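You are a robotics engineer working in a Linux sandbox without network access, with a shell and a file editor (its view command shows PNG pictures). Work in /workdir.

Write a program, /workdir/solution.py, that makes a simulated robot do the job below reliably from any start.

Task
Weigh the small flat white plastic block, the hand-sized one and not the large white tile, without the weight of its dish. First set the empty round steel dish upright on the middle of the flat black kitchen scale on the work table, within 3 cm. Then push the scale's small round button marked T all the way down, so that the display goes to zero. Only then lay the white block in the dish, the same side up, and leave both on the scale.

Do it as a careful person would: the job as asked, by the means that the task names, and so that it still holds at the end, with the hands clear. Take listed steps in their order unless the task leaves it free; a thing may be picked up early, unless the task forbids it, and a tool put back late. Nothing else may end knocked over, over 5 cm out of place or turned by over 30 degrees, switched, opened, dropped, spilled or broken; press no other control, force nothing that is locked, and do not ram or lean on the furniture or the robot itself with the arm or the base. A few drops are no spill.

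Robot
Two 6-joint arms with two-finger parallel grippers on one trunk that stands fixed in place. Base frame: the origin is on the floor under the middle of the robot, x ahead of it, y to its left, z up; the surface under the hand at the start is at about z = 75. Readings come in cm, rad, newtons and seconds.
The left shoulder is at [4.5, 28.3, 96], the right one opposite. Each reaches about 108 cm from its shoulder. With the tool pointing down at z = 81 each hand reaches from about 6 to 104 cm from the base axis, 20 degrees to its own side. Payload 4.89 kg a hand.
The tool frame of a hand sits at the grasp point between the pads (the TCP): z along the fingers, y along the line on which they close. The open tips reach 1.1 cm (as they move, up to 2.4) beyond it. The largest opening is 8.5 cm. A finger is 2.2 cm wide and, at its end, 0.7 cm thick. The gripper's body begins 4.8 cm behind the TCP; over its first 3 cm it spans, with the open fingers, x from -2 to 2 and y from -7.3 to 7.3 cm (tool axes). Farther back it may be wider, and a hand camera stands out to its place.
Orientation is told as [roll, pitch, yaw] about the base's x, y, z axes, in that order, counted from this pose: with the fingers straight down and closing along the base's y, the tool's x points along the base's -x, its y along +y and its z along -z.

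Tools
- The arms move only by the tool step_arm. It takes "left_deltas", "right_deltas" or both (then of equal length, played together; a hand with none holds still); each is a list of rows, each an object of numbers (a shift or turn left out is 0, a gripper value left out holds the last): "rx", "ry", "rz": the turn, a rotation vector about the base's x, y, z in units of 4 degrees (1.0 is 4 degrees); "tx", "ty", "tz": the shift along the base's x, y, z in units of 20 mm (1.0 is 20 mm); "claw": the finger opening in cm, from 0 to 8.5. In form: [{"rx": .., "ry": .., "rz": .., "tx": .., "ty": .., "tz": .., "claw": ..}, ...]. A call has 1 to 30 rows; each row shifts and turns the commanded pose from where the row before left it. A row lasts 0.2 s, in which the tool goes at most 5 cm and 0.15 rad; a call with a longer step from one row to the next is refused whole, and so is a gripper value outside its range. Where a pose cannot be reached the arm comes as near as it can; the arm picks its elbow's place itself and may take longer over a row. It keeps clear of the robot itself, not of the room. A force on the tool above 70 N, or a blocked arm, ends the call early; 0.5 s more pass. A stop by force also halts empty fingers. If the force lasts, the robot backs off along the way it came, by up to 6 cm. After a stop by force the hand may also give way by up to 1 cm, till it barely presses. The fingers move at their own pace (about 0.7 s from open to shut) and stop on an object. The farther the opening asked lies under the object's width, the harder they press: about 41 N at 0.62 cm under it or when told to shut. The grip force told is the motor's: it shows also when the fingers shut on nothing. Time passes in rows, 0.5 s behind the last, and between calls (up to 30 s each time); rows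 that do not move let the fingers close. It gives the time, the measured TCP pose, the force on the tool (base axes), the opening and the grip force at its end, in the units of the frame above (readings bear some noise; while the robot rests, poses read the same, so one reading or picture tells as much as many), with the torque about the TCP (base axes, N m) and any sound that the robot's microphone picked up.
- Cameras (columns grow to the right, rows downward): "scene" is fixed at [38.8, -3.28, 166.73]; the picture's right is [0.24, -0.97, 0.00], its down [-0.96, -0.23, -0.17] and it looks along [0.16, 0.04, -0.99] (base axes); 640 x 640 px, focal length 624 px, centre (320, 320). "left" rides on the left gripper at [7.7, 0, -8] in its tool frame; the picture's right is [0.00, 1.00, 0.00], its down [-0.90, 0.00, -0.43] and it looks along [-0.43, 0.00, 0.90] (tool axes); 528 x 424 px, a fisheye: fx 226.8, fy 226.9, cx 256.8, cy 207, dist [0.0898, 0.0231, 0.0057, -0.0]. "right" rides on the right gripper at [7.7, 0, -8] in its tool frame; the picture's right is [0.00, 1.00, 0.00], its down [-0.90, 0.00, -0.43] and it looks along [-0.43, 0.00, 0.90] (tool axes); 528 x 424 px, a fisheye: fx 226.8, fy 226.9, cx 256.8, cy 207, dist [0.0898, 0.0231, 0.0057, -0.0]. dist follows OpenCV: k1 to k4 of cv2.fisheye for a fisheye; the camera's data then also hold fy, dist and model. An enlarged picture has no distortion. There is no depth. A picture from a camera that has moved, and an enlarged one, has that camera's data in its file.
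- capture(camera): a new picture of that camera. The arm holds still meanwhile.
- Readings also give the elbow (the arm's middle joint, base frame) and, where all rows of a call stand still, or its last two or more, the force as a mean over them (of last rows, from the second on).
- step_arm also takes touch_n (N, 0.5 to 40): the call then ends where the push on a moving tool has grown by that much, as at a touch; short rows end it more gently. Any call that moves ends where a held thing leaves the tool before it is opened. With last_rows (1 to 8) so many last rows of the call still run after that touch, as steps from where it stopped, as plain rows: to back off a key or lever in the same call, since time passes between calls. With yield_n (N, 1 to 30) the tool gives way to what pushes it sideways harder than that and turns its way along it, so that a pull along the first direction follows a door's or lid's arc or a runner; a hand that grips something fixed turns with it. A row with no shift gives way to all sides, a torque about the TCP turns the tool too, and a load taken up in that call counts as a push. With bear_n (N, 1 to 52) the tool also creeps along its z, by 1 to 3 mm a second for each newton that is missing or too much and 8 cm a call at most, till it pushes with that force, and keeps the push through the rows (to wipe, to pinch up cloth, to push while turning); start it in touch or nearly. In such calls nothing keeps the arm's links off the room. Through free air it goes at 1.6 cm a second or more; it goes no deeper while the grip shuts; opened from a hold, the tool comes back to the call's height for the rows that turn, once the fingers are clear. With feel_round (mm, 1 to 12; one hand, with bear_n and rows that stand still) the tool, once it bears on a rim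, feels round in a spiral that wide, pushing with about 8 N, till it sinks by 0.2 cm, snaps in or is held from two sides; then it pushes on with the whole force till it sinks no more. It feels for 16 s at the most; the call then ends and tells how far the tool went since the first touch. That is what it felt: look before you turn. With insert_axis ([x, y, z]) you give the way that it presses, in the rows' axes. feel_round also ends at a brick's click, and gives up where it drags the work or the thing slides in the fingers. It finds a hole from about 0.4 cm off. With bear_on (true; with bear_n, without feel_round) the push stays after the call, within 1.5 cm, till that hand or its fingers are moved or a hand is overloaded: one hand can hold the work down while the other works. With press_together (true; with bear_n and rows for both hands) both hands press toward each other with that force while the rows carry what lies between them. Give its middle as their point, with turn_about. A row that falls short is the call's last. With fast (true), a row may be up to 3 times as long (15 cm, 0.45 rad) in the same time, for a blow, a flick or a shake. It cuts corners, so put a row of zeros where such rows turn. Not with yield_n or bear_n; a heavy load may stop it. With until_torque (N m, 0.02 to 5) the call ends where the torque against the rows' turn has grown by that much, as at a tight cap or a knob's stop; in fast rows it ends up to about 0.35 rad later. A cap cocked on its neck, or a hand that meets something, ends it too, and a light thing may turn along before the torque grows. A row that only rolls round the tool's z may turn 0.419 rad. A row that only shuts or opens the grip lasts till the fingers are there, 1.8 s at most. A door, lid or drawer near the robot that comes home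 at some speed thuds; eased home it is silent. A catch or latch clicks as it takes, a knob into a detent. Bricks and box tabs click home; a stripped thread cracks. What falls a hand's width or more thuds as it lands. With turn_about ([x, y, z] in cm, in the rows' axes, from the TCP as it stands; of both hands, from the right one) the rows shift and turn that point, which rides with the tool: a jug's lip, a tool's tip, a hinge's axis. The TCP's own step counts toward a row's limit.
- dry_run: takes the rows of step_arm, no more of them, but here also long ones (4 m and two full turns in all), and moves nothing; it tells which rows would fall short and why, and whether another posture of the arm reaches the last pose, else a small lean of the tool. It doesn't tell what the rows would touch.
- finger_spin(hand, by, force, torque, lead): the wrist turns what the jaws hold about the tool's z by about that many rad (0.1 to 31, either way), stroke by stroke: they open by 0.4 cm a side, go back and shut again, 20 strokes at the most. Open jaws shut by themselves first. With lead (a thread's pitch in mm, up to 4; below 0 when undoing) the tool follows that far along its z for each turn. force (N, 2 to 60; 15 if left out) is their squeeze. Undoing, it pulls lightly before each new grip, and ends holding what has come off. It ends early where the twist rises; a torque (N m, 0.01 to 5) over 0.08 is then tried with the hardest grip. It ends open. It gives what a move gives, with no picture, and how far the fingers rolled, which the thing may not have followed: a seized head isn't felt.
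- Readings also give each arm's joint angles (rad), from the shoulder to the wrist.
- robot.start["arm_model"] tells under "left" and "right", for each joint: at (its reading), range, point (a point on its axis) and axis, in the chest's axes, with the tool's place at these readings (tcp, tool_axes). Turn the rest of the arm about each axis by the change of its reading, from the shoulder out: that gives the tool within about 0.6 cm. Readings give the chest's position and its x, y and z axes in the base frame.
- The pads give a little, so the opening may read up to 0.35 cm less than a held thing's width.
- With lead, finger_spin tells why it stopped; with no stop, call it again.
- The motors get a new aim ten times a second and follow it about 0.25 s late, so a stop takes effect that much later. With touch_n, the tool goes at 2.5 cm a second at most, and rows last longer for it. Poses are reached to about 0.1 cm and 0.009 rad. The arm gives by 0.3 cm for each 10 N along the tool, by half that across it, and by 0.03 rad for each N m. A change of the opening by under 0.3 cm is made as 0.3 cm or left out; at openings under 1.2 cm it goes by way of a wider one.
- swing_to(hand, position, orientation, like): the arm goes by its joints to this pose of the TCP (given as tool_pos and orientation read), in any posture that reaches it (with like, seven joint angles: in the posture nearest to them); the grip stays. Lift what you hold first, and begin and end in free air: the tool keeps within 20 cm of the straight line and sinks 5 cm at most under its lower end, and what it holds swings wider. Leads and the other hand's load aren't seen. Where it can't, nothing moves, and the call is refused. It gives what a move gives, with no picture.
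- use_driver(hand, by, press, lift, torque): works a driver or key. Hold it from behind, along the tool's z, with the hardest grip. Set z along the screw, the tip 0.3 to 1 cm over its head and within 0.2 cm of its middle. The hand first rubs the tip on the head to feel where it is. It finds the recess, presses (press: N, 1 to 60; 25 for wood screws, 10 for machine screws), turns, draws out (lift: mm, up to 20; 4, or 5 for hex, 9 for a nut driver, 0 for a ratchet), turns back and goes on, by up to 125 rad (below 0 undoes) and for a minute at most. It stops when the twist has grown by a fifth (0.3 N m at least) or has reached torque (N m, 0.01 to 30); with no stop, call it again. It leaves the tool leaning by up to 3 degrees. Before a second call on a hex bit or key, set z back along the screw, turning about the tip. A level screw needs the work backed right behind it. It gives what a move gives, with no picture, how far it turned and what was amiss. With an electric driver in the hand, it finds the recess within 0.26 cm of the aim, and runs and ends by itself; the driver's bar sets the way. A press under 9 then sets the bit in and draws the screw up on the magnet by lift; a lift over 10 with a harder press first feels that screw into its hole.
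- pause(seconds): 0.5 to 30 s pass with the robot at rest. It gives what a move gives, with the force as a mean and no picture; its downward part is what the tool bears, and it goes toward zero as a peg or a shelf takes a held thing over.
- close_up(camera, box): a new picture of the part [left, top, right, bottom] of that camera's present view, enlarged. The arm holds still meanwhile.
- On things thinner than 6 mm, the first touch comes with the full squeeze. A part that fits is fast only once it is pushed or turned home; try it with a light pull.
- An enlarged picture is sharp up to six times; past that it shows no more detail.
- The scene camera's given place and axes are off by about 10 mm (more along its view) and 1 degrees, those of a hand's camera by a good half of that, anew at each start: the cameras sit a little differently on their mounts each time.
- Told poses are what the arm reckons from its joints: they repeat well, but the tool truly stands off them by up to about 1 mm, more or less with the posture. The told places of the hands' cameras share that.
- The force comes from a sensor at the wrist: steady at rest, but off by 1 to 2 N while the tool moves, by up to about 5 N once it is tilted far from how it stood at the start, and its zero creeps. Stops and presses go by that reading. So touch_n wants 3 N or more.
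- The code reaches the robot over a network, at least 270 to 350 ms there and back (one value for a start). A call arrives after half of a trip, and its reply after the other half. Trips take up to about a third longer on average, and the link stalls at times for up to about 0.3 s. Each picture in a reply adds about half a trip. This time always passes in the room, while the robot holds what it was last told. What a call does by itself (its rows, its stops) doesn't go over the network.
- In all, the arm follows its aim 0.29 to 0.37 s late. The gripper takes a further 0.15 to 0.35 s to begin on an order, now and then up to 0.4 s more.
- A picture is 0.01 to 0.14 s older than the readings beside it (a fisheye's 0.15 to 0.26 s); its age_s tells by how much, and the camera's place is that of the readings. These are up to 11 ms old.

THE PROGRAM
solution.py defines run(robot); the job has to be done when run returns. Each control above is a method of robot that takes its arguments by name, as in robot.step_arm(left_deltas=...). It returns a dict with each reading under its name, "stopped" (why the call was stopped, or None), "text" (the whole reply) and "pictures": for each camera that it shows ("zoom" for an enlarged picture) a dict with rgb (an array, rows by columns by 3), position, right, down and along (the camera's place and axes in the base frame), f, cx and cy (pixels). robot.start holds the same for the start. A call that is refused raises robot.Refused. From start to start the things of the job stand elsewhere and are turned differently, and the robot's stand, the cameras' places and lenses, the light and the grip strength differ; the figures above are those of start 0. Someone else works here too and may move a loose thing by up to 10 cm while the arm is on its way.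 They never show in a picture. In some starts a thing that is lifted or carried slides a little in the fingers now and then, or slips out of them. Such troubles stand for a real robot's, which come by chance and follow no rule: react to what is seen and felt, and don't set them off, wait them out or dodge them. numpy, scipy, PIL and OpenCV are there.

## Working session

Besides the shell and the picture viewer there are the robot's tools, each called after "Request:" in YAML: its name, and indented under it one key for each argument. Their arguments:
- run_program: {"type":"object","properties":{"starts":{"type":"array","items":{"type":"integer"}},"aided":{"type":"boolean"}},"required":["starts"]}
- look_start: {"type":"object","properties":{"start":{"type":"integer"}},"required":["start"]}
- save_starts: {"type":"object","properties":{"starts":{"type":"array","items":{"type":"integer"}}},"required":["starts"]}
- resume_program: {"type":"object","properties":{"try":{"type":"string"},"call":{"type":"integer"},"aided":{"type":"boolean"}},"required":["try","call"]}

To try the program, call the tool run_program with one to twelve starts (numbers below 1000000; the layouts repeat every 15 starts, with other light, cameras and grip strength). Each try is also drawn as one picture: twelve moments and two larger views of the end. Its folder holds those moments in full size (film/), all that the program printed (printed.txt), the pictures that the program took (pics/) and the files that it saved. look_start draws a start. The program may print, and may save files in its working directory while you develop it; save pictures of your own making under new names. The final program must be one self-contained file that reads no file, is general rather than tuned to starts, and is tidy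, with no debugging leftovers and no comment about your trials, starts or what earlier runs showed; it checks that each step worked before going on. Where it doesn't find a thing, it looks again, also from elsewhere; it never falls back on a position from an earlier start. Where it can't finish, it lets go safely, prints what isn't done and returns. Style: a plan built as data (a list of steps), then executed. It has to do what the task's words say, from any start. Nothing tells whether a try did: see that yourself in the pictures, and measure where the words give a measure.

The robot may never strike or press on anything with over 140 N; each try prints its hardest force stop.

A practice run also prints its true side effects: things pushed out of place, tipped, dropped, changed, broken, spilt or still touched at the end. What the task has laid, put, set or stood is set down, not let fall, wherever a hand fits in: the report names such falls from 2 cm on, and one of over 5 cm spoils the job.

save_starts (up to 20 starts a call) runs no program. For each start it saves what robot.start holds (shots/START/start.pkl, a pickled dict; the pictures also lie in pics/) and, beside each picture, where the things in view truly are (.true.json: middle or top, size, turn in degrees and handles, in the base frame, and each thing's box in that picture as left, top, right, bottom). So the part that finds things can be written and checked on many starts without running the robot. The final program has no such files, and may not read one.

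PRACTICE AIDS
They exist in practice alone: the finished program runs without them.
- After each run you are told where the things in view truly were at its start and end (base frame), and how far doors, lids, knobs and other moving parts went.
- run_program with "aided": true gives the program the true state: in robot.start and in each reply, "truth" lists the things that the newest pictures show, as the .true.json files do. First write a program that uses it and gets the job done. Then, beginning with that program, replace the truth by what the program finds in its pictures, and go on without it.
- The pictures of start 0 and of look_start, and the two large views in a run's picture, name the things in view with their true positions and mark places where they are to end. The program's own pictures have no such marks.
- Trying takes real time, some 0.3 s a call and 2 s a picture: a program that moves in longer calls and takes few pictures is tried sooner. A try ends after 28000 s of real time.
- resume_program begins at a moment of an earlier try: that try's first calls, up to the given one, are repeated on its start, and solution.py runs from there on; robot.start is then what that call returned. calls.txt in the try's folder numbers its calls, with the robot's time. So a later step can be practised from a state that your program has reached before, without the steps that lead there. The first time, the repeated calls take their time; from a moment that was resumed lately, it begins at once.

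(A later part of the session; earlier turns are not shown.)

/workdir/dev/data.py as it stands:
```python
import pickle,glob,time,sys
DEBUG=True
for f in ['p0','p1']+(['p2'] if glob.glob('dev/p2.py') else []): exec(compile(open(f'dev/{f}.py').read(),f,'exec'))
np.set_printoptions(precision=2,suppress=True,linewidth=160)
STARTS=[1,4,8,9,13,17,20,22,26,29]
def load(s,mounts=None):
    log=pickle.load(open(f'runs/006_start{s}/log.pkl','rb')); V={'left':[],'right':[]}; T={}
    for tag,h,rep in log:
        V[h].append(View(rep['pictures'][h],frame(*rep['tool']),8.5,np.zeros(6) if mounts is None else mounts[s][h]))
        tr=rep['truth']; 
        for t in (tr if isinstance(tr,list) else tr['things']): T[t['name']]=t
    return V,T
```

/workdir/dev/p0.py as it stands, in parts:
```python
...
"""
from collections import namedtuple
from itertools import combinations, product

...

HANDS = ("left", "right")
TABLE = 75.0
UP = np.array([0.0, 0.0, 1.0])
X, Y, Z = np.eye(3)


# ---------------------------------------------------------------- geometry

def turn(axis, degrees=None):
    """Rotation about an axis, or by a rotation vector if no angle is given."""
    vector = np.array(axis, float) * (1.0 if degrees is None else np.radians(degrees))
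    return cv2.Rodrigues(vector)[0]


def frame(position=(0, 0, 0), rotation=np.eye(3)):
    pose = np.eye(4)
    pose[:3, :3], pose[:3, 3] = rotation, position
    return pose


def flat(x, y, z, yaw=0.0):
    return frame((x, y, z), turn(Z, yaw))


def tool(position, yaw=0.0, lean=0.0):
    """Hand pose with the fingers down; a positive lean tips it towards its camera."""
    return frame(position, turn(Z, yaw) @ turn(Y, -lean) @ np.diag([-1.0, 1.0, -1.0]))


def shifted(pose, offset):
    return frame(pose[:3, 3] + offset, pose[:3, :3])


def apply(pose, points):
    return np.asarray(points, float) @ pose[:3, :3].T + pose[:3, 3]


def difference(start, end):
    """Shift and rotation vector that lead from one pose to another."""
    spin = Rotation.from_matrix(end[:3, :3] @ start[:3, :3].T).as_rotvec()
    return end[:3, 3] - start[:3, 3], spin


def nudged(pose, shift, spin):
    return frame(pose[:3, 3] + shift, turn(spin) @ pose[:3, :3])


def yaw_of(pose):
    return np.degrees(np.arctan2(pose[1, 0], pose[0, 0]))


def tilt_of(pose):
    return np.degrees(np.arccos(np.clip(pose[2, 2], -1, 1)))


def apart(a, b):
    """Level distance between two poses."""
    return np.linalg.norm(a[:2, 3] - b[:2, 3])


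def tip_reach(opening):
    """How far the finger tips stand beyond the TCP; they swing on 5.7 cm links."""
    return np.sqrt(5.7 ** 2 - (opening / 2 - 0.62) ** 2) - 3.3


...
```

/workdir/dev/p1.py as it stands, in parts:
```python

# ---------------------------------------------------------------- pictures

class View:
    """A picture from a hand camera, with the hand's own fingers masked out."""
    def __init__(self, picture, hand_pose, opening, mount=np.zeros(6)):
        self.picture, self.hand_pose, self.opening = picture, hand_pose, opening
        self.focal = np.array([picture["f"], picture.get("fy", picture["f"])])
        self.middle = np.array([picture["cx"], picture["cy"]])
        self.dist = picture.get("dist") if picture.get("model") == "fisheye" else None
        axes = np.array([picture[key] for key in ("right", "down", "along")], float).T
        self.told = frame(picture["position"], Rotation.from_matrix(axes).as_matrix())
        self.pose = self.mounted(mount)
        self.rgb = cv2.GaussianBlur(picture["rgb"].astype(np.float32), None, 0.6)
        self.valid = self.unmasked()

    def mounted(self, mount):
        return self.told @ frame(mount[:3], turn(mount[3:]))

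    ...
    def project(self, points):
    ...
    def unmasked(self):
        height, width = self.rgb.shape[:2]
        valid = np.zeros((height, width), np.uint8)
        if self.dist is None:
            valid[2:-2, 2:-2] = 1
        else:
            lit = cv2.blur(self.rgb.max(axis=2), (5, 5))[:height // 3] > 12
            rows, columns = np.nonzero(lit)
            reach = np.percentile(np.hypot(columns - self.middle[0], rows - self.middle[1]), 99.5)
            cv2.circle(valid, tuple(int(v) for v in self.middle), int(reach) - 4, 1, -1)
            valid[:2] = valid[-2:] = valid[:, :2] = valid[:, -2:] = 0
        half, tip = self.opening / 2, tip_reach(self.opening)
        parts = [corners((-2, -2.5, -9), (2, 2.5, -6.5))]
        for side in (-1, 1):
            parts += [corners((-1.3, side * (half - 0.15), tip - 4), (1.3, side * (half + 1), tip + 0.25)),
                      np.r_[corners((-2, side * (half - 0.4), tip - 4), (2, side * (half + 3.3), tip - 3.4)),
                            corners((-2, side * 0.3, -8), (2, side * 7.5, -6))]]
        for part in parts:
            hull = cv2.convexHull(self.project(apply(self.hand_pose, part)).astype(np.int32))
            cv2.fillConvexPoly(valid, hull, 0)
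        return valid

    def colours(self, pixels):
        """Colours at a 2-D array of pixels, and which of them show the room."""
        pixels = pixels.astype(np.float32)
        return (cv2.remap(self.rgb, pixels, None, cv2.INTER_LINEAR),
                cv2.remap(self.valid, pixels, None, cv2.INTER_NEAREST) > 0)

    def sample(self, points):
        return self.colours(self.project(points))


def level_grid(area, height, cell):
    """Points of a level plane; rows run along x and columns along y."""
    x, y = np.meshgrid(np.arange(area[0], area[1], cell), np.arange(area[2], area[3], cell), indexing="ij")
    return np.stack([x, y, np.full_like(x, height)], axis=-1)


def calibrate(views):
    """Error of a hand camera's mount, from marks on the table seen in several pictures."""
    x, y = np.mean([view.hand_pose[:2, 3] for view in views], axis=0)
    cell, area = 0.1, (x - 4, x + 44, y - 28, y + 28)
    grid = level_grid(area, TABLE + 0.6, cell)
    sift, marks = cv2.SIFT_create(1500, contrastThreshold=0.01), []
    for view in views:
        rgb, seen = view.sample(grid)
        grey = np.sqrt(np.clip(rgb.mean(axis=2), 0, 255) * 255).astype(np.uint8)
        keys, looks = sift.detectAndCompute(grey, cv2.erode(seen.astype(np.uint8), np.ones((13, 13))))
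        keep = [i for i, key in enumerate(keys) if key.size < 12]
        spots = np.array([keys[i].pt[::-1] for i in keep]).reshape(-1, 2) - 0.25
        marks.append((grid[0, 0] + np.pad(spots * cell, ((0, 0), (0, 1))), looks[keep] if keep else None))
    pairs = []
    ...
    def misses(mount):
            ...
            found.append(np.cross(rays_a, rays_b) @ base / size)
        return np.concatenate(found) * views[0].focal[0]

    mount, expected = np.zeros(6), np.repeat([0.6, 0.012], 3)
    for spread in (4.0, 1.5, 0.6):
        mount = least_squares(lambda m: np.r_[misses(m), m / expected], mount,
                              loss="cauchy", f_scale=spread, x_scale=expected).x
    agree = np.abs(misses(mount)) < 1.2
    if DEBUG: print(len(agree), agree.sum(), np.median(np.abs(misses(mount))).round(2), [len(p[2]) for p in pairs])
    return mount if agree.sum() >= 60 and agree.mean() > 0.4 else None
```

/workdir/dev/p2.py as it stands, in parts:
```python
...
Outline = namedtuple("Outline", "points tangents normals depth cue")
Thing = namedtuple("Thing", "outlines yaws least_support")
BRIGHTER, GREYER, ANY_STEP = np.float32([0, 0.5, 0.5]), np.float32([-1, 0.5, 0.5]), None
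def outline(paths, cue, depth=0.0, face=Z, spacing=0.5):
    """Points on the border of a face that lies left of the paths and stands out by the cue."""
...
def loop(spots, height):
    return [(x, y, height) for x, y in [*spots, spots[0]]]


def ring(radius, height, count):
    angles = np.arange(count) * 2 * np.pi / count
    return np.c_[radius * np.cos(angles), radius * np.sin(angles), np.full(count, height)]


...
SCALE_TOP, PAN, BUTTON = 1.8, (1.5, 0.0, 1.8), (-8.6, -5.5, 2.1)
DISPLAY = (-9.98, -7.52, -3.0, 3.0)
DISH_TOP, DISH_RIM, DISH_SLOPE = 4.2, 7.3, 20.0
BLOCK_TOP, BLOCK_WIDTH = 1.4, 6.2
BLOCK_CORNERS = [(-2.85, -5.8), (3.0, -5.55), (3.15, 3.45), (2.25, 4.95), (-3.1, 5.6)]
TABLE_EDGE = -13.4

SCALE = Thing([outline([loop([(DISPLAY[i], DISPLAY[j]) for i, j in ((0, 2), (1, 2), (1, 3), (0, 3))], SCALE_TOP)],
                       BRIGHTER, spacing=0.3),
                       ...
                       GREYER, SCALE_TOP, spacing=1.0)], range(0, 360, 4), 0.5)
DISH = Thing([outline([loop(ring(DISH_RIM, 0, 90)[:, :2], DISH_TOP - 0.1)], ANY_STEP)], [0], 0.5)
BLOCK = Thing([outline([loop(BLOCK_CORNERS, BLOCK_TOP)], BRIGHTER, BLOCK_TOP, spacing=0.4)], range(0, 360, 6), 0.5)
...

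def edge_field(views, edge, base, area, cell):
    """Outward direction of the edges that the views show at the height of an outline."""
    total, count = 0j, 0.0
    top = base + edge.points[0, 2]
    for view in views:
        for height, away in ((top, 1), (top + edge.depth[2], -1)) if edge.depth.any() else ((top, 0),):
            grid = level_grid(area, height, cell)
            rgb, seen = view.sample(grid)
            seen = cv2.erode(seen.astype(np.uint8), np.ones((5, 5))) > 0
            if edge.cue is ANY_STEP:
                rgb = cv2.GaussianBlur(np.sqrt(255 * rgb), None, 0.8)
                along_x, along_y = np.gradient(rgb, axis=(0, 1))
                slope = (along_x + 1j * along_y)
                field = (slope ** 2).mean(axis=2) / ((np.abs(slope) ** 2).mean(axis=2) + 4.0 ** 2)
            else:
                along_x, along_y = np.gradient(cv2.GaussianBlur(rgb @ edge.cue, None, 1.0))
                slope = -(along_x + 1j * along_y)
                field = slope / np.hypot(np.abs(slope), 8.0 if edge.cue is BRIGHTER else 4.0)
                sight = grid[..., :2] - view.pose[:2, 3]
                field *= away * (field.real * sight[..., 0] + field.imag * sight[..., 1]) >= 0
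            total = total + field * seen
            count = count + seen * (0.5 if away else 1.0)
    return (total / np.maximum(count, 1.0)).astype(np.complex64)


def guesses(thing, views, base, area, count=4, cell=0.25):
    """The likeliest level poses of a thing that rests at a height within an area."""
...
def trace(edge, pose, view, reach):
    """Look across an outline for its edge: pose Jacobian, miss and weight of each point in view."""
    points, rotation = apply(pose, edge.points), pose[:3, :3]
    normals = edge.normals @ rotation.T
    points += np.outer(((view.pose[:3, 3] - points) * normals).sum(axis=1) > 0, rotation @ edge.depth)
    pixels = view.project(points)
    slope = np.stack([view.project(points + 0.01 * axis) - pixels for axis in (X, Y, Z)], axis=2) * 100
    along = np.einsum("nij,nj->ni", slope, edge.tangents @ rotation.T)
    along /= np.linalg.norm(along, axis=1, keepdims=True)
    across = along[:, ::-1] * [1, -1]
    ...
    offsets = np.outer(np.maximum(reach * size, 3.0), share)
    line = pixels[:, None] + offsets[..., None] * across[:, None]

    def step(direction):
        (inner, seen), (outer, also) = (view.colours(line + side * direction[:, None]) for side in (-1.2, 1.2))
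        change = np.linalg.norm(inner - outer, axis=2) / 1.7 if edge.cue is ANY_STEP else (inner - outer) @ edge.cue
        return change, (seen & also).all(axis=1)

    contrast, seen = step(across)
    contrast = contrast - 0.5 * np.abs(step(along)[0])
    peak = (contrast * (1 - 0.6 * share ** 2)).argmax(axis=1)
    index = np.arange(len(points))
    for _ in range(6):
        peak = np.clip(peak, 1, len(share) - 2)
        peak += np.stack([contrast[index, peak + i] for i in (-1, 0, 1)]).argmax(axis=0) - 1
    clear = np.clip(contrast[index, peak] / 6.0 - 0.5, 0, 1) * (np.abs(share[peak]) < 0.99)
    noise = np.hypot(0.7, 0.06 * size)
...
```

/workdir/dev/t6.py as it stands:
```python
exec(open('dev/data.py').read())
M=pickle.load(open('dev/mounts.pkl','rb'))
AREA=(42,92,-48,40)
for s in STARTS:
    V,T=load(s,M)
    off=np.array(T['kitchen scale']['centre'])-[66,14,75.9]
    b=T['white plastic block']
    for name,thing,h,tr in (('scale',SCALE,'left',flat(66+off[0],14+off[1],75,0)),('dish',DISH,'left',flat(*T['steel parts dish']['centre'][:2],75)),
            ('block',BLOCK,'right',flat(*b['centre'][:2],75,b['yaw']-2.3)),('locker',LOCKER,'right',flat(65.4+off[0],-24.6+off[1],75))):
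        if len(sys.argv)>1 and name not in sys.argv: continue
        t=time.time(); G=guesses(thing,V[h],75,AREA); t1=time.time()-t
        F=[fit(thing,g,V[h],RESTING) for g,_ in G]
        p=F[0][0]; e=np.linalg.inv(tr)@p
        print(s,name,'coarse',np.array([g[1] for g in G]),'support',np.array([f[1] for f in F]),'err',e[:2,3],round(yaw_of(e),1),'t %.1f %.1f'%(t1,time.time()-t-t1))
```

```bash
cd /workdir; python3 - <<'E'
s=open('dev/p2.py').read()
s=s.replace('DISH_TOP, DISH_RIM, DISH_SLOPE = 4.2, 7.3, 20.0','DISH_TOP, DISH_RIM, DISH_FLOOR, DISH_FLOOR_RADIUS = 4.15, 7.5, 1.15, 6.35')
s=s.replace('DISH = Thing([outline([loop(ring(DISH_RIM, 0, 90)[:, :2], DISH_TOP - 0.1)], ANY_STEP)], [0], 0.5)',
 'DISH = Thing([outline([loop(ring(DISH_RIM, 90), DISH_TOP)], ANY_STEP),\n              outline([loop(ring(DISH_FLOOR_RADIUS, 30), DISH_FLOOR)], ANY_STEP, spacing=2.0)], [0], 0.5)')
s=s.replace('''def ring(radius, height, count):
    angles = np.arange(count) * 2 * np.pi / count
    return np.c_[radius * np.cos(angles), radius * np.sin(angles), np.full(count, height)]
''','''def ring(radius, count):
    angles = np.arange(count) * 2 * np.pi / count
    return radius * np.c_[np.cos(angles), np.sin(angles)]
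''')
s=s[:s.index('    contrast, seen = step(across)')]+'''    (contrast, seen), lengthwise = step(across), np.abs(step(along)[0])
    noise = np.hypot(0.7, 0.06 * size)
    sharp = (np.maximum(contrast, 0) ** 2 - lengthwise ** 2) / (contrast ** 2 + lengthwise ** 2 + 8.0 ** 2)
    match = np.where(np.abs(offsets) < 1.3 * noise[:, None], sharp, 0).max(axis=1)
    contrast = contrast - 0.5 * lengthwise
    peak = (contrast * (1 - 0.6 * share ** 2)).argmax(axis=1)
    index = np.arange(len(points))
    for _ in range(6):
        peak = np.clip(peak, 1, len(share) - 2)
        peak += np.stack([contrast[index, peak + i] for i in (-1, 0, 1)]).argmax(axis=0) - 1
    weight = np.clip(sharp[index, peak], 0, 1) * (np.abs(share[peak]) < 0.99)
    jacobian = np.c_[gain, np.cross(points - pose[:3, 3], gain)] / noise[:, None]
    return jacobian[seen], (offsets[index, peak] / noise)[seen], weight[seen], match[seen]


def fit(thing, guess, views, slack, reaches=(0.8, 0.5, 0.3, 0.3)):
    """Pose at which a thing's outlines lie on the edges in the views, and how well they do."""
    def traced(pose, reach):
        traces = [trace(edge, pose, view, reach) for view in views for edge in thing.outlines]
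        return [np.concatenate(part) for part in zip(*traces)]

    pose = guess
    for reach in reaches:
        jacobian, miss, weight, _ = traced(pose, reach)
        moved, change = np.concatenate(difference(guess, pose)), np.zeros(6)
        for spread in (8.0, 4.0, 2.0, 1.5, 1.5):
            weighted = jacobian.T * weight / (1 + ((miss - jacobian @ change) / spread) ** 2) / 4
            change = np.linalg.solve(weighted @ jacobian + np.diag(slack ** -2.0), weighted @ miss - moved / slack ** 2)
        pose = nudged(pose, change[:3], change[3:])
    match = traced(pose, 0.2)[3]
    return pose, match.sum() / max(len(match), 0.55 * sum(len(edge.points) for edge in thing.outlines))
'''
s=s.replace("pose Jacobian, miss and weight of each point in view","Jacobian, miss, weight and match of each point in view")
open('dev/p2.py','w').write(s)
E
python3 dev/t6.py | sort -k2,2 -s
```

```text
1 block coarse [0.95 0.66 0.56 0.5 ] support [0.98 0.88 0.55 0.54] err [-0.06 -0.06] -0.1 t 0.3 0.1
4 block coarse [0.95 0.57 0.53 0.46] support [0.98 0.61 0.61 0.69] err [-0.16 -0.01] -0.4 t 0.3 0.1
8 block coarse [0.97 0.62 0.62 0.5 ] support [0.99 0.68 0.66 0.49] err [0.05 0.09] -0.5 t 0.3 0.1
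9 block coarse [0.97 0.54 0.54 0.54] support [0.96 0.58 0.52 0.58] err [-0.12  0.02] -0.4 t 0.3 0.1
13 block coarse [0.96 0.58 0.49 0.48] support [0.99 0.84 0.59 0.71] err [-0.05 -0.06] -0.4 t 0.3 0.1
17 block coarse [0.96 0.61 0.56 0.55] support [0.99 0.65 0.78 0.76] err [-0.15 -0.05] -0.6 t 0.3 0.1
20 block coarse [0.96 0.58 0.51 0.46] support [0.95 0.82 0.53 0.45] err [ 0.01 -0.05] -0.3 t 0.3 0.1
22 block coarse [0.95 0.59 0.57 0.51] support [0.97 0.55 0.61 0.79] err [-0.07 -0.09] -0.4 t 0.3 0.1
26 block coarse [0.93 0.55 0.54 0.52] support [0.97 0.56 0.88 0.52] err [-0.06 -0.02] -0.4 t 0.3 0.1
29 block coarse [0.98 0.59 0.48 0.47] support [0.98 0.6  0.68 0.98] err [-0.09 -0.07] -1.0 t 0.3 0.1
1 dish coarse [0.58 0.27 0.25 0.19] support [0.75 0.54 0.44 0.3 ] err [-0.23  0.21] 0.0 t 0.1 0.1
4 dish coarse [0.56 0.28 0.25 0.24] support [0.8  0.54 0.51 0.4 ] err [-0.28  0.05] -0.0 t 0.1 0.1
8 dish coarse [0.53 0.24 0.23 0.2 ] support [0.75 0.49 0.4  0.51] err [-0.61  0.42] -0.0 t 0.1 0.1
9 dish coarse [0.57 0.21 0.2  0.19] support [0.75 0.3  0.43 0.29] err [-0.06 -0.12] 0.0 t 0.1 0.1
13 dish coarse [0.67 0.2  0.2  0.19] support [0.83 0.27 0.39 0.29] err [-0.2   0.33] 0.0 t 0.1 0.1
17 dish coarse [0.54 0.21 0.21 0.21] support [0.74 0.48 0.42 0.49] err [-0.32  0.21] 0.0 t 0.1 0.1
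20 dish coarse [0.64 0.26 0.24 0.22] support [0.8  0.43 0.45 0.45] err [0.01 0.01] 0.2 t 0.1 0.1
22 dish coarse [0.55 0.22 0.19 0.19] support [0.72 0.41 0.39 0.32] err [0.07 0.15] -0.1 t 0.1 0.1
26 dish coarse [0.66 0.25 0.21 0.19] support [0.82 0.5  0.29 0.38] err [-0.22  0.1 ] 0.1 t 0.1 0.1
29 dish coarse [0.56 0.2  0.19 0.17] support [0.79 0.44 0.29 0.25] err [0.02 0.04] 0.0 t 0.1 0.1
1 locker coarse [0.73 0.64 0.58 0.56] support [0.69 0.49 0.46 0.57] err [0.3  0.11] -0.3 t 0.2 0.1
4 locker coarse [0.67 0.58 0.57 0.56] support [0.67 0.48 0.49 0.59] err [0.29 0.12] -0.2 t 0.2 0.1
8 locker coarse [0.73 0.6  0.53 0.51] support [0.75 0.59 0.49 0.48] err [0.44 0.07] -0.1 t 0.2 0.1
9 locker coarse [0.79 0.67 0.65 0.65] support [0.74 0.55 0.51 0.55] err [0.25 0.18] -0.2 t 0.2 0.1
13 locker coarse [0.76 0.64 0.57 0.57] support [0.73 0.46 0.59 0.48] err [0.26 0.1 ] 0.0 t 0.2 0.1
17 locker coarse [0.68 0.59 0.57 0.54] support [0.71 0.59 0.52 0.52] err [0.29 0.08] -0.2 t 0.2 0.1
20 locker coarse [0.71 0.65 0.61 0.57] support [0.67 0.5  0.47 0.6 ] err [0.33 0.18] -0.3 t 0.2 0.1
22 locker coarse [0.75 0.65 0.6  0.56] support [0.72 0.56 0.49 0.59] err [0.31 0.13] -0.2 t 0.2 0.1
26 locker coarse [0.77 0.68 0.63 0.59] support [0.73 0.53 0.51 0.46] err [0.32 0.1 ] -0.3 t 0.2 0.1
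29 locker coarse [0.77 0.68 0.66 0.6 ] support [0.74 0.54 0.54 0.52] err [0.28 0.05] -0.5 t 0.2 0.1
1 scale coarse [0.8  0.54 0.51 0.51] support [0.82 0.82 0.82 0.51] err [0.   0.09] -0.2 t 0.7 0.1
4 scale coarse [0.85 0.54 0.54 0.51] support [0.85 0.86 0.53 0.85] err [-0.03 -0.15] -0.0 t 0.6 0.1
8 scale coarse [0.78 0.53 0.5  0.5 ] support [0.82 0.82 0.82 0.51] err [-0.13  0.16] 0.1 t 0.7 0.1
9 scale coarse [0.85 0.53 0.51 0.51] support [0.84 0.84 0.52 0.84] err [ 0.23 -0.22] -0.4 t 0.6 0.1
13 scale coarse [0.89 0.56 0.54 0.52] support [0.91 0.91 0.91 0.54] err [0.07 0.13] -0.1 t 0.6 0.1
17 scale coarse [0.81 0.54 0.52 0.51] support [0.83 0.83 0.53 0.83] err [0.04 0.01] -0.1 t 0.7 0.1
20 scale coarse [0.82 0.54 0.52 0.49] support [0.84 0.84 0.52 0.84] err [ 0.26 -0.05] 0.1 t 0.7 0.1
22 scale coarse [0.77 0.49 0.48 0.47] support [0.8  0.52 0.8  0.8 ] err [0.25 0.07] 0.0 t 0.7 0.1
26 scale coarse [0.86 0.55 0.53 0.53] support [0.84 0.84 0.84 0.52] err [-0.04 -0.1 ] -0.1 t 0.6 0.1
29 scale coarse [0.85 0.54 0.53 0.52] support [0.84 0.84 0.52 0.84] err [ 0.27 -0.05] -0.0 t 0.7 0.1
```

```bash
cd /workdir; python3 - <<'E'
s=open('dev/p0.py').read()
s=s.replace('from collections import namedtuple','from collections import Counter, namedtuple')
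s=s.replace('HANDS = ("left", "right")\n','').replace('UP = np.array([0.0, 0.0, 1.0])\n','')
s=s.replace('''X, Y, Z = np.eye(3)
''','''X, Y, Z = np.eye(3)


class Setback(Exception):
    """Something went otherwise than planned; the hand lets go and the robot looks again."""
''')
s=s.replace('''def apply(pose, points):''','''def backed(pose, distance):
    """Hand pose drawn back along the fingers."""
    return shifted(pose, -distance * pose[:3, 2])


def inverse(pose):
    return np.linalg.inv(pose)


def apply(pose, points):''')
open('dev/p0.py','w').write(s)
s=open('dev/p1.py').read()
s=s.replace('''    x, y = np.mean([view.hand_pose[:2, 3] for view in views], axis=0)
    cell, area = 0.1, (x - 4, x + 44, y - 28, y + 28)
    grid = level_grid(area, TABLE + 0.6, cell)
''','''    cell = 0.1
    grid = level_grid(WORK_AREA, TABLE + 0.6, cell)
''').replace("SIFT_create(1500","SIFT_create(2000")
s=s.replace('''        for part in parts:
            hull = cv2.convexHull(self.project(apply(self.hand_pose, part)).astype(np.int32))
            cv2.fillConvexPoly(valid, hull, 0)
        return valid
''','''        for part in parts:
            cv2.fillConvexPoly(valid, self.hull(apply(self.hand_pose, part)), 0)
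        return valid

    def hull(self, points):
        return cv2.convexHull(self.project(points).astype(np.int32))

    def hide(self, points):
        """Mask out what stands in the way within these points."""
        cv2.fillConvexPoly(self.valid, self.hull(points), 0)
''')
s=s.replace("    if DEBUG: print(len(agree), agree.sum(), np.median(np.abs(misses(mount))).round(2), [len(p[2]) for p in pairs])\n","")
s=s.replace('''        self.picture, self.hand_pose, self.opening = picture, hand_pose, opening
''','''        self.hand_pose, self.opening = hand_pose, opening
''')
open('dev/p1.py','w').write(s)
s=open('dev/p0.py').read()
s=s.replace('TABLE = 75.0\n','TABLE = 75.0\nWORK_AREA = (42.0, 92.0, -48.0, 44.0)\n')
open('dev/p0.py','w').write(s)
s=open('dev/p2.py').read()
a=s.index('SCALE = Thing('); b=s.index('def edge_field')
s=s[:a]+'''THINGS = {
    "scale": Thing(
        [outline([loop([(DISPLAY[i], DISPLAY[j]) for i, j in ((0, 2), (1, 2), (1, 3), (0, 3))], SCALE_TOP)],
                 BRIGHTER, spacing=0.3),
         outline([[(-9 * s, -8.5 * s, SCALE_TOP), (9 * s, -8.5 * s, SCALE_TOP)] for s in (-1, 1)]
                 + [[(11 * s, -6.5 * s, SCALE_TOP), (11 * s, 6.5 * s, SCALE_TOP)] for s in (-1, 1)],
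                 GREYER, SCALE_TOP, spacing=1.0)],
        yaws=range(0, 360, 4), levels=[0.0], least_support=0.62),
    "dish": Thing(
        [outline([loop(ring(DISH_RIM, 90), DISH_TOP)], ANY_STEP),
         outline([loop(ring(DISH_FLOOR_RADIUS, 30), DISH_FLOOR)], ANY_STEP, spacing=2.0)],
        yaws=[0], levels=[0.0, 0.9, 1.8], least_support=0.6),
    "block": Thing(
        [outline([loop(BLOCK_CORNERS, BLOCK_TOP)], BRIGHTER, BLOCK_TOP, spacing=0.4)],
        yaws=range(0, 360, 6), levels=[0.0, 1.5, 3.0, 4.8], least_support=0.75),
    "locker": Thing(
        [outline([[(10, 9.05, 0), (0, 9.05, 0), (0, -9.05, 0), (4, -9.05, 0)]], GREYER),
         outline([[(TABLE_EDGE, -20, 0), (TABLE_EDGE, 40, 0)]], GREYER, spacing=2.0),
         outline([[(0, 9.05, 12), (0, 9.05, 1)]], GREYER, face=-X)],
        yaws=range(-12, 13, 2), levels=[0.0], least_support=0.5),
}

# How far a fit may take a thing from its guess: shifts in cm, then turns in rad.
RESTING = np.array([1.5, 1.5, 0.005, 0.001, 0.001, 0.3])
LOOSE = np.array([1.0, 1.0, 0.5, 0.1, 0.1, 0.3])


'''+s[b:]
s=s.replace('"outlines yaws least_support"','"outlines yaws levels least_support"')
s+='''

def find(thing, views, area, supports):
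    """Pose of a thing within an area, set level on a support where it rests on one; or None."""
    slack = LOOSE if len(thing.levels) > 1 else RESTING
    ranked = sorted((guess for level in thing.levels for guess in guesses(thing, views, TABLE + level, area)),
                    key=lambda guess: -guess[1])
    pose, support = max((fit(thing, guess, views, slack, (1.0, 0.8, 0.5, 0.3, 0.3)) for guess, _ in ranked[:5]),
                        key=lambda found: found[1])
    for height in supports:
        if abs(pose[2, 3] - height) < 0.6 and tilt_of(pose) < 6:
            level, level_support = fit(thing, flat(*pose[:2, 3], height, yaw_of(pose)), views, RESTING)
            if level_support > support - 0.08:
                pose, support = level, level_support
    return pose if support >= thing.least_support else None


def shows_zero(view, scale):
    """Whether the display holds a single ring-shaped digit before its unit; None if it is hidden."""
    cell = 0.04
    grid = level_grid(np.array(DISPLAY) + [0.2, -0.2, 0.2, -0.2], SCALE_TOP, cell)
    rgb, seen = view.sample(apply(scale, grid))
    grey = rgb.mean(axis=2)
    paper, darkest = np.percentile(grey, [80, 2])
    if not seen.all() or paper - darkest < 15:
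        return None
    ink = grey < 0.6 * paper + 0.4 * darkest
    columns = np.flatnonzero(ink.sum(axis=0) > 4)
    if not len(columns) or np.ptp(columns) * cell > 3.7:
        return False
    digit = ink[:, max(columns[-1] - round(1.15 / cell), 0):columns[-1] + 1]
    count, _, boxes, _ = cv2.connectedComponentsWithStats(np.pad(~digit, 1, constant_values=True).astype(np.uint8))
    return bool((boxes[2:count, cv2.CC_STAT_HEIGHT] * cell > 0.7).any())
'''
open('dev/p2.py','w').write(s)
E
cat > dev/p3.py <<'E'


# ---------------------------------------------------------------- the arm

def rows_between(start, goal, stride, eased):
    """Rows for step_arm that go straight from one pose to another, at most a stride each."""
    shift, spin = difference(start, goal)
    count = max(np.linalg.norm(shift), 22 * np.linalg.norm(spin)) / stride
    share = np.linspace(0, 1, int(count * (1.5 if eased else 1.0)) + 2)
    if eased:
        share = share * share * (3 - 2 * share)
    whole = np.r_[shift / 2, np.degrees(spin) / 4]
    return [dict(zip(("tx", "ty", "tz", "rx", "ry", "rz"), (whole * part).tolist())) for part in np.diff(share)]


def beads(start, end, count, radius):
    """A row of spheres, each as x, y, z and radius."""
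    return np.c_[np.linspace(start, end, count), np.full(count, radius)]


@lru_cache(maxsize=None)
def hand_spheres(opening):
    """Spheres that fill the finger pads, and the rest of the hand, in the tool's axes."""
    half, tip = opening / 2, tip_reach(opening)
    pads, body = [], [beads((0, 0, -11.5), (0, 0, -27), 7, 3.9), beads((9, 0, -9.6), (4, 0, -11), 3, 2.2)]
    for side, x in product((-1, 1), (-1, 0, 1)):
        pads.append(beads((0.75 * x, side * (half + 0.35), tip - 0.4), (0.75 * x, side * (half + 0.35), tip - 3.7), 5, 0.4))
        outer = (x, side * (5.4 + 0.2 * half), -7.5)
        body += [beads((x, side * (half + 0.8), tip - 4.7), (x, side * 1.3, -7.5), 3, 1.0),
                 beads((x, side * (half + 2.05), tip - 4.7), outer, 4, 1.0),
                 beads(outer, (x, side * 3, -9.5), 3, 1.1),
                 beads((-4.4, side * 1.6, -10 + x), (-4.4, 0, -10 + x), 2, 1.3)]
    return np.concatenate(pads), np.concatenate(body)


class Arm:
    """One arm: its readings, its kinematics and its moves."""

    def __init__(self, robot, side):
        self.robot, self.side, self.readings = robot, side, dict(robot.start)
        model = robot.start["arm_model"][side]
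        chest = frame(robot.start["chest position"], np.transpose(robot.start["chest axes"]))
        self.used = [i for i, axis in enumerate(model["axis"]) if any(axis)]
        self.zero, self.limits, points, axes = (np.array(model[key], float)[self.used]
                                                for key in ("at", "range", "point", "axis"))
        self.points = apply(chest, points)
        self.axes = axes @ chest[:3, :3].T / np.linalg.norm(axes, axis=1, keepdims=True)
        self.home = chest @ frame(model["tcp"], Rotation.from_matrix(np.transpose(model["tool_axes"])).as_matrix())

    def reading(self, name):
        return self.readings[f"{self.side}_{name}"]

    @property
    def pose(self):
        rotation = Rotation.from_euler("xyz", self.reading("orientation")).as_matrix()
        return frame(self.reading("tool_pos"), rotation @ np.diag([-1.0, 1.0, -1.0]))

    @property
    def opening(self):
        return float(np.clip(self.reading("gripper_width"), 0, 8.5))

    def links(self, joints):
        """Hand pose, joint places and joint axes at these joint angles."""
        rotation, shift, points, axes = np.eye(3), np.zeros(3), [], []
        for point, axis, angle in zip(self.points, self.axes, joints - self.zero):
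            points.append(rotation @ point + shift)
            axes.append(rotation @ axis)
            rotation = rotation @ turn(axis * angle)
            shift = points[-1] - rotation @ point
        return frame(shift, rotation) @ self.home, np.array(points), np.array(axes)

    def spheres(self, pose):
        """Spheres that fill the forearm and wrist with the hand at a pose; None if it is out of easy reach."""
        joints = np.array(self.reading("joint angles"))[self.used]
        for _ in range(25):
            reached, points, axes = self.links(joints)
            shift, spin = difference(reached, pose)
            miss = np.r_[shift, 30 * spin]
            if np.linalg.norm(miss) < 0.1:
                break
            jacobian = np.c_[np.cross(axes, reached[:3, 3] - points), 30 * axes]
            change = np.linalg.solve(jacobian @ jacobian.T + np.eye(6), jacobian @ miss)
            joints = np.clip(joints + change / max(1.0, 2 * np.abs(change).max()), *(self.limits + [0.08, -0.08]).T)
        else:
            return None
        if joints[2] < 0.35 or not 0.4 < joints[4] < 2.75:
            return None
        elbow, first, second = points[2:5]
        outward = (first - second) / np.linalg.norm(first - second)
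        return np.r_[beads(elbow, first, 9, 4.5), beads(first + 3 * outward, second, 5, 4.2),
                     beads(second, apply(pose, (0, 0, -24)), 4, 4.2)]

    def play(self, rows, **options):
        """Run rows in as many calls as they need; tells why they were stopped, if they were."""
        for first in range(0, len(rows), 30):
            try:
                reply = self.robot.step_arm(**{f"{self.side}_deltas": rows[first:first + 30]}, **options)
            except self.robot.Refused as refusal:
                raise Setback(f"a move was refused: {refusal}")
            self.readings.update(reply)
            if reply["stopped"]:
                return reply["stopped"]
        return None

    def move(self, goal, stride=3.0):
        """Go straight to a pose and make sure of being there."""
        for attempt in range(3):
            shift, spin = difference(self.pose, goal)
            miss = max(np.linalg.norm(shift), 12 * np.linalg.norm(spin))
            if miss < 0.2 or (attempt == 2 and miss < 0.6):
                return
            stopped = attempt < 2 and self.play(rows_between(self.pose, goal, stride, eased=True))
            if stopped:
                raise Setback(f"the arm was stopped: {stopped}")
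        raise Setback("the arm fell short of its goal")

    def feel(self, goal, force, stride=0.3):
        """Go slowly towards a pose; tells whether something was met on the way."""
        return bool(self.play(rows_between(self.pose, goal, stride, eased=False), touch_n=force))

    def bear(self, force, shift=(0, 0, 0), spin=(0, 0, 0)):
        """Push along the fingers with a force, while the hand stands or slides."""
        rows = rows_between(self.pose, nudged(self.pose, shift, spin), 0.7, eased=False)
        stopped = self.play([{"tx": 0.0}] * 6 + rows + [{"tx": 0.0}] * 2, bear_n=force)
        if stopped:
            raise Setback(f"the push was stopped: {stopped}")

    def grip(self, opening):
        self.play([{"claw": float(opening)}] + [{"tx": 0.0}] * 3)


# ---------------------------------------------------------------- room to move

# Boxes, each as its low and its high corner in the frame of the thing that it is fixed to.
BOXES = {
    "table": [((TABLE_EDGE - 0.4, -60, -6), (60, 90, 0))],
    "locker": [
        ((-0.6, -9.2, 0), (15, 9.1, 13)),          # locker
        ((-1.3, -9.2, 12.8), (15, 9.1, 16.2)),     # its roof
        ((-3.3, -3, 5), (0, -1.6, 13.2)),          # its handle
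        ((-2.5, -22.5, 15.8), (6.5, 23.2, 26)),    # lip and clamps of the laptop tray
        ((4, -22.5, 19), (22, 21.2, 35)),          # laptop tray
        ((-12.2, -55, 0), (30, -20.8, 3.6)),       # fixture with the tile
        ((-12, -50, 28), (25, -25.5, 55)),         # laser head
        ((7, -21, 0), (30, -9, 5)),                # leads
        ((14.8, 25, 0), (38, 59, 2)),              # laptop
        ((34, 25, 0), (46, 59, 25)),               # its screen
        ((8, 57, 0), (35, 85, 3)),                 # tray of tags
    ],
    "scale": [((-11, -8.5, 0), (11, 8.5, SCALE_TOP))],
    "block": [((-3.1, -5.8, 0), (3.1, 5.6, BLOCK_TOP))],
}
DISH_SECTION = np.array([(0, DISH_FLOOR), (DISH_FLOOR_RADIUS, DISH_FLOOR), (6.2, 0), (7.0, 3.7), (DISH_RIM, DISH_TOP)])

# Points that stand for a thing while it is moved.
SKINS = {
    "dish": np.array([(x, y, z) for radius, z in ((6.3, 0), (DISH_RIM, DISH_TOP)) for x, y in ring(radius, 24)]),
    "block": np.array([(x, y, z) for z in (0, BLOCK_TOP)
                       for x, y in [*BLOCK_CORNERS, *THINGS["block"].outlines[0].points[::4, :2]]]),
}


def distances(name, pose, points):
    """Distance from each point to a thing; below zero inside a box."""
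    local = apply(inverse(pose), points)
    if name == "dish":
        section = np.c_[np.hypot(local[:, 0], local[:, 1]), local[:, 2]][:, None] - DISH_SECTION[:-1]
        runs = np.diff(DISH_SECTION, axis=0)
        share = np.clip((section * runs).sum(axis=2) / (runs ** 2).sum(axis=1), 0, 1)
        return np.linalg.norm(section - share[..., None] * runs, axis=2).min(axis=1) - 0.1
    low, high = np.array(BOXES[name], float).transpose(1, 0, 2)
    beyond = np.maximum(low - local[:, None], local[:, None] - high)
    return (np.linalg.norm(np.maximum(beyond, 0), axis=2) + np.minimum(beyond.max(axis=2), 0)).min(axis=1)


def poses_along(route, spacing=1.5):
    """Poses on the straight legs of a route, each with its distance from the start."""
    samples, covered = [], 0.0
    for start, end in zip(route[:-1], route[1:]):
        shift, spin = difference(start, end)
        length = np.linalg.norm(shift) + 12 * np.linalg.norm(spin)
        for share in np.linspace(0, 1, int(length / spacing) + 2)[1:]:
            samples.append((nudged(start, share * shift, share * spin), covered + share * length))
        covered += length
    return samples
E
sed -i 's/^from itertools/from functools import lru_cache\nfrom itertools/' dev/p0.py
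cat > dev/p4.py <<'E'


# ---------------------------------------------------------------- the job

SURVEY = [tool((44, 22, 102), 0, 20), tool((45, 6, 95), -35, 25), tool((45, -12, 96), 0, 30),
          tool((45, -22, 92), 45, 20)]
IDLE = tool((28, -48, 108))
DETOURS = [(0, 0, 0), (0, 0, 3), (0, 0, 7), (-5, 0, 2), (-10, 0, 6), (-5, 8, 8), (-16, 0, 14)]
HOVER = 4.5
ROOM = 1.5

# Finger openings round a thing, on it, and the range that they read when they hold it.
Jaws = namedtuple("Jaws", "open shut least most")
JAWS = {"dish": Jaws(3.0, 0.0, 0.1, 1.2), "block": Jaws(8.0, 5.0, 5.5, 6.8)}
Load = namedtuple("Load", "name in_hand taken_from")


def dish_grips():
    """Hand poses in the dish's frame that pinch its wall, with what speaks against each."""
    for bearing, lean, flip in product(range(0, 360, 15), (0, 8, 15), (0, 180)):
        wall = flat(0, 0, 0, bearing - 90) @ frame((0, 7.2, DISH_TOP), turn(X, -18))
        grip = wall @ tool((0, 0, -2.5), flip, lean)
        yield backed(grip, tip_reach(0.4)), 0.3 * abs(lean - 8)


def block_grips():
    """Hand poses in the block's frame that take it by its long sides."""
    for yaw, lean, offset in product((90, -90), (0, 10, -10, 20, -20), (0, -1, 1)):
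        grip = tool((0, offset - 0.2, 0.25 + 1.1 * abs(np.sin(np.radians(lean)))), yaw, lean)
        yield backed(grip, tip_reach(BLOCK_WIDTH)), 0.3 * abs(lean) + 4 * abs(offset)


def block_presses():
    """Hand poses in the block's frame with both finger tips on its top."""
    for yaw, lean in product(range(0, 360, 30), (15, 30)):
        press = tool((0, -0.2, BLOCK_TOP), yaw, lean) @ frame((-1.1, 0, -tip_reach(3.5)))
        yield press, 0.4 * lean + 6 * abs(np.sin(np.radians(yaw)))


def awkwardness(pose):
    """How far the hand is turned from having its camera towards the robot."""
    return 0.1 * abs(np.degrees(np.arctan2(-pose[1, 0], -pose[0, 0])) + 10)


class Job:
    """What the robot knows of the table, and the things that its left hand can do there."""

    def __init__(self, robot):
        self.robot, self.arm = robot, Arm(robot, "left")
        self.mount = np.zeros(6)
        self.at, self.unsure = {}, set()
        self.load = None
        self.surveyed = self.tared = self.withdrawn = False
        self.push = 15.0

    # ------------------------------------------------------------ clearance and routes

    def gap(self, spheres, skip=()):
        """Least distance from spheres to the things on the table, bar the one in hand."""
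        skip = (*skip, self.load and self.load.name)
        return min((distances(name, pose, spheres[:, :3]) - spheres[:, 3]).min()
                   for name, pose in self.at.items() if name not in skip)

    def clearance(self, pose, opening, touching=()):
        """Room round the arm and its load at a pose; pads and load may meet what is named."""
        links = self.arm.spheres(pose)
        if links is None:
            return -np.inf
        pads, body = (np.c_[apply(pose, part[:, :3]), part[:, 3]] for part in hand_spheres(round(opening, 1)))
        if self.load:
            pads = np.r_[pads, np.pad(apply(pose @ self.load.in_hand, SKINS[self.load.name]), ((0, 0), (0, 1)))]
        return min(self.gap(np.r_[links, body]), self.gap(pads, touching))

    def best(self, options, room_at, room=ROOM, least=0.4):
        """The cheapest option with enough room or, failing that, the roomiest if it will do; else None."""
        roomiest, most = None, least
        for option, _ in sorted(options, key=lambda pair: pair[1]):
            found = room_at(option)
            if found >= room:
                return option
            if found > most:
                roomiest, most = option, found
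        return roomiest

    def route(self, goal):
        """Corners of a clear way to a pose; it may be as tight as its ends only near them."""
        start, opening = self.arm.pose, self.arm.opening
        first, last = (min(self.clearance(pose, opening), ROOM) - 0.15 for pose in (start, goal))
        rise = goal[2, 3] - start[2, 3]
        ways = [[start, shifted(start, out), shifted(goal, back), goal] for out, back
                in product(DETOURS + [(0, 0, max(rise, 0))], DETOURS + [(0, 0, max(-rise, 0))])]
        for way in sorted(ways, key=lambda way: poses_along(way, 100)[-1][1]):
            samples = poses_along(way)
            total = samples[-1][1]
            if all(self.clearance(pose, opening) >= min(ROOM - 0.2, first + 0.1 * gone, last + 0.1 * (total - gone))
                   for stagger in (2, 0, 1, 3) for pose, gone in samples[stagger::4]):
                return way[1:]
        raise Setback("there is no clear way for the hand")

    def travel(self, goal, opening=None):
        self.withdrawn = False
        if opening is not None and opening < self.arm.opening - 0.3:
            self.arm.grip(opening)
        for pose in self.route(goal):
            self.arm.move(pose, 1.8 if self.load else 3.0)
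        if opening is not None and opening > self.arm.opening + 0.3:
            self.arm.grip(opening)

    # ------------------------------------------------------------ looking

    def look(self):
        picture = self.robot.capture(camera="left")["pictures"]["left"]
        return View(picture, self.arm.pose, self.arm.opening, self.mount)

    def look_from(self, pose):
        self.travel(pose, 8.5)
        return self.look()

    def look_at(self, target, yaw, distance=15.0):
        """A picture of a spot from about that side, from as steeply above as the room allows."""
        def room_at(pose):
            rims = np.c_[ring(5.0, 6), np.full(6, 2.0)] + target
            sight = np.linspace(apply(pose, (7.7, 0, -8)), rims, 14)[:-1].reshape(-1, 3)
            return min(self.clearance(pose, 8.5), 3 * distances("locker", self.at["locker"], sight).min() + 3)

        options = [(tool(target, yaw + swing, lean) @ frame((-3, 0, -distance)), lean + 0.6 * abs(swing))
                   for lean in (0, 12, 24, 36, 48) for swing in (0, -20, 20, -40, 40)]
        pose = self.best(options, room_at, room=3.0, least=ROOM)
        if pose is None:
            raise Setback("there is no room to look closely")
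        return self.look_from(pose)

    def search(self, name, views, area=WORK_AREA):
        return find(THINGS[name], views, area, (TABLE, TABLE + SCALE_TOP) if name != "scale" else ())

    def survey(self):
        """Clear the view, find the furniture, calibrate the hand camera and find the three things."""
        for side in ("right", "left"):
            arm = Arm(self.robot, side)
            arm.readings = self.arm.readings
            arm.move(shifted(arm.pose, -max(arm.pose[0, 3] - 42, 0) * X), 4.0)
            if side == "right":
                arm.move(IDLE, 4.0)
        views = []
        for pose in SURVEY:
            self.arm.move(shifted(pose, self.survey_rise * Z))
            views.append(self.look())
        self.survey_rise += 4.0
        self.locate(views, ("locker", "scale"))
        views += [self.look_at(apply(self.at["scale"], (-2, -4, 0)), yaw, distance)
                  for yaw, distance in ((-60, 16), (0, 10), (60, 16))]
        if not self.locate(views, THINGS):
            raise Setback("the hand camera could not be calibrated")
        self.surveyed = True

    def locate(self, views, names):
        """Calibrate on these views and find things in them; tells whether the calibration held."""
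        mount = calibrate(views)
        if mount is not None:
            self.mount = mount
            for view in views:
                view.pose = view.mounted(mount)
        for name in names:
            pose = self.search(name, views)
            if pose is None:
                raise Setback(f"the {name} was not found")
            self.at[name] = pose
        self.at["table"] = self.at["locker"]
        return mount is not None

    def refresh(self):
        """Look again, from two sides, at each thing that was handled or may have moved."""
        for attempt in range(8):
            if not self.unsure:
                return
            name = next(name for name in ("dish", "block", "scale") if name in self.unsure)
            target = self.at[name][:3, 3]
            yaws = (30, -35) if self.arm.pose[1, 0] < 0 else (-35, 30)
            views = [self.look_at(target, yaw + 20 * (attempt % 3 - 1) * (attempt > 0)) for yaw in yaws]
            area = target[[0, 0, 1, 1]] + [-18, 18, -18, 18]
            for other in sorted(self.unsure):
                if other != name and apart(self.at[other], self.at[name]) > 8:
                    continue
                pose = self.search(other, views, area)
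                if pose is not None:
                    self.at[other] = pose
                    if np.linalg.norm(pose[:2, 3] - target[:2]) < 9:
                        self.unsure.discard(other)
                elif other == name and attempt % 2:
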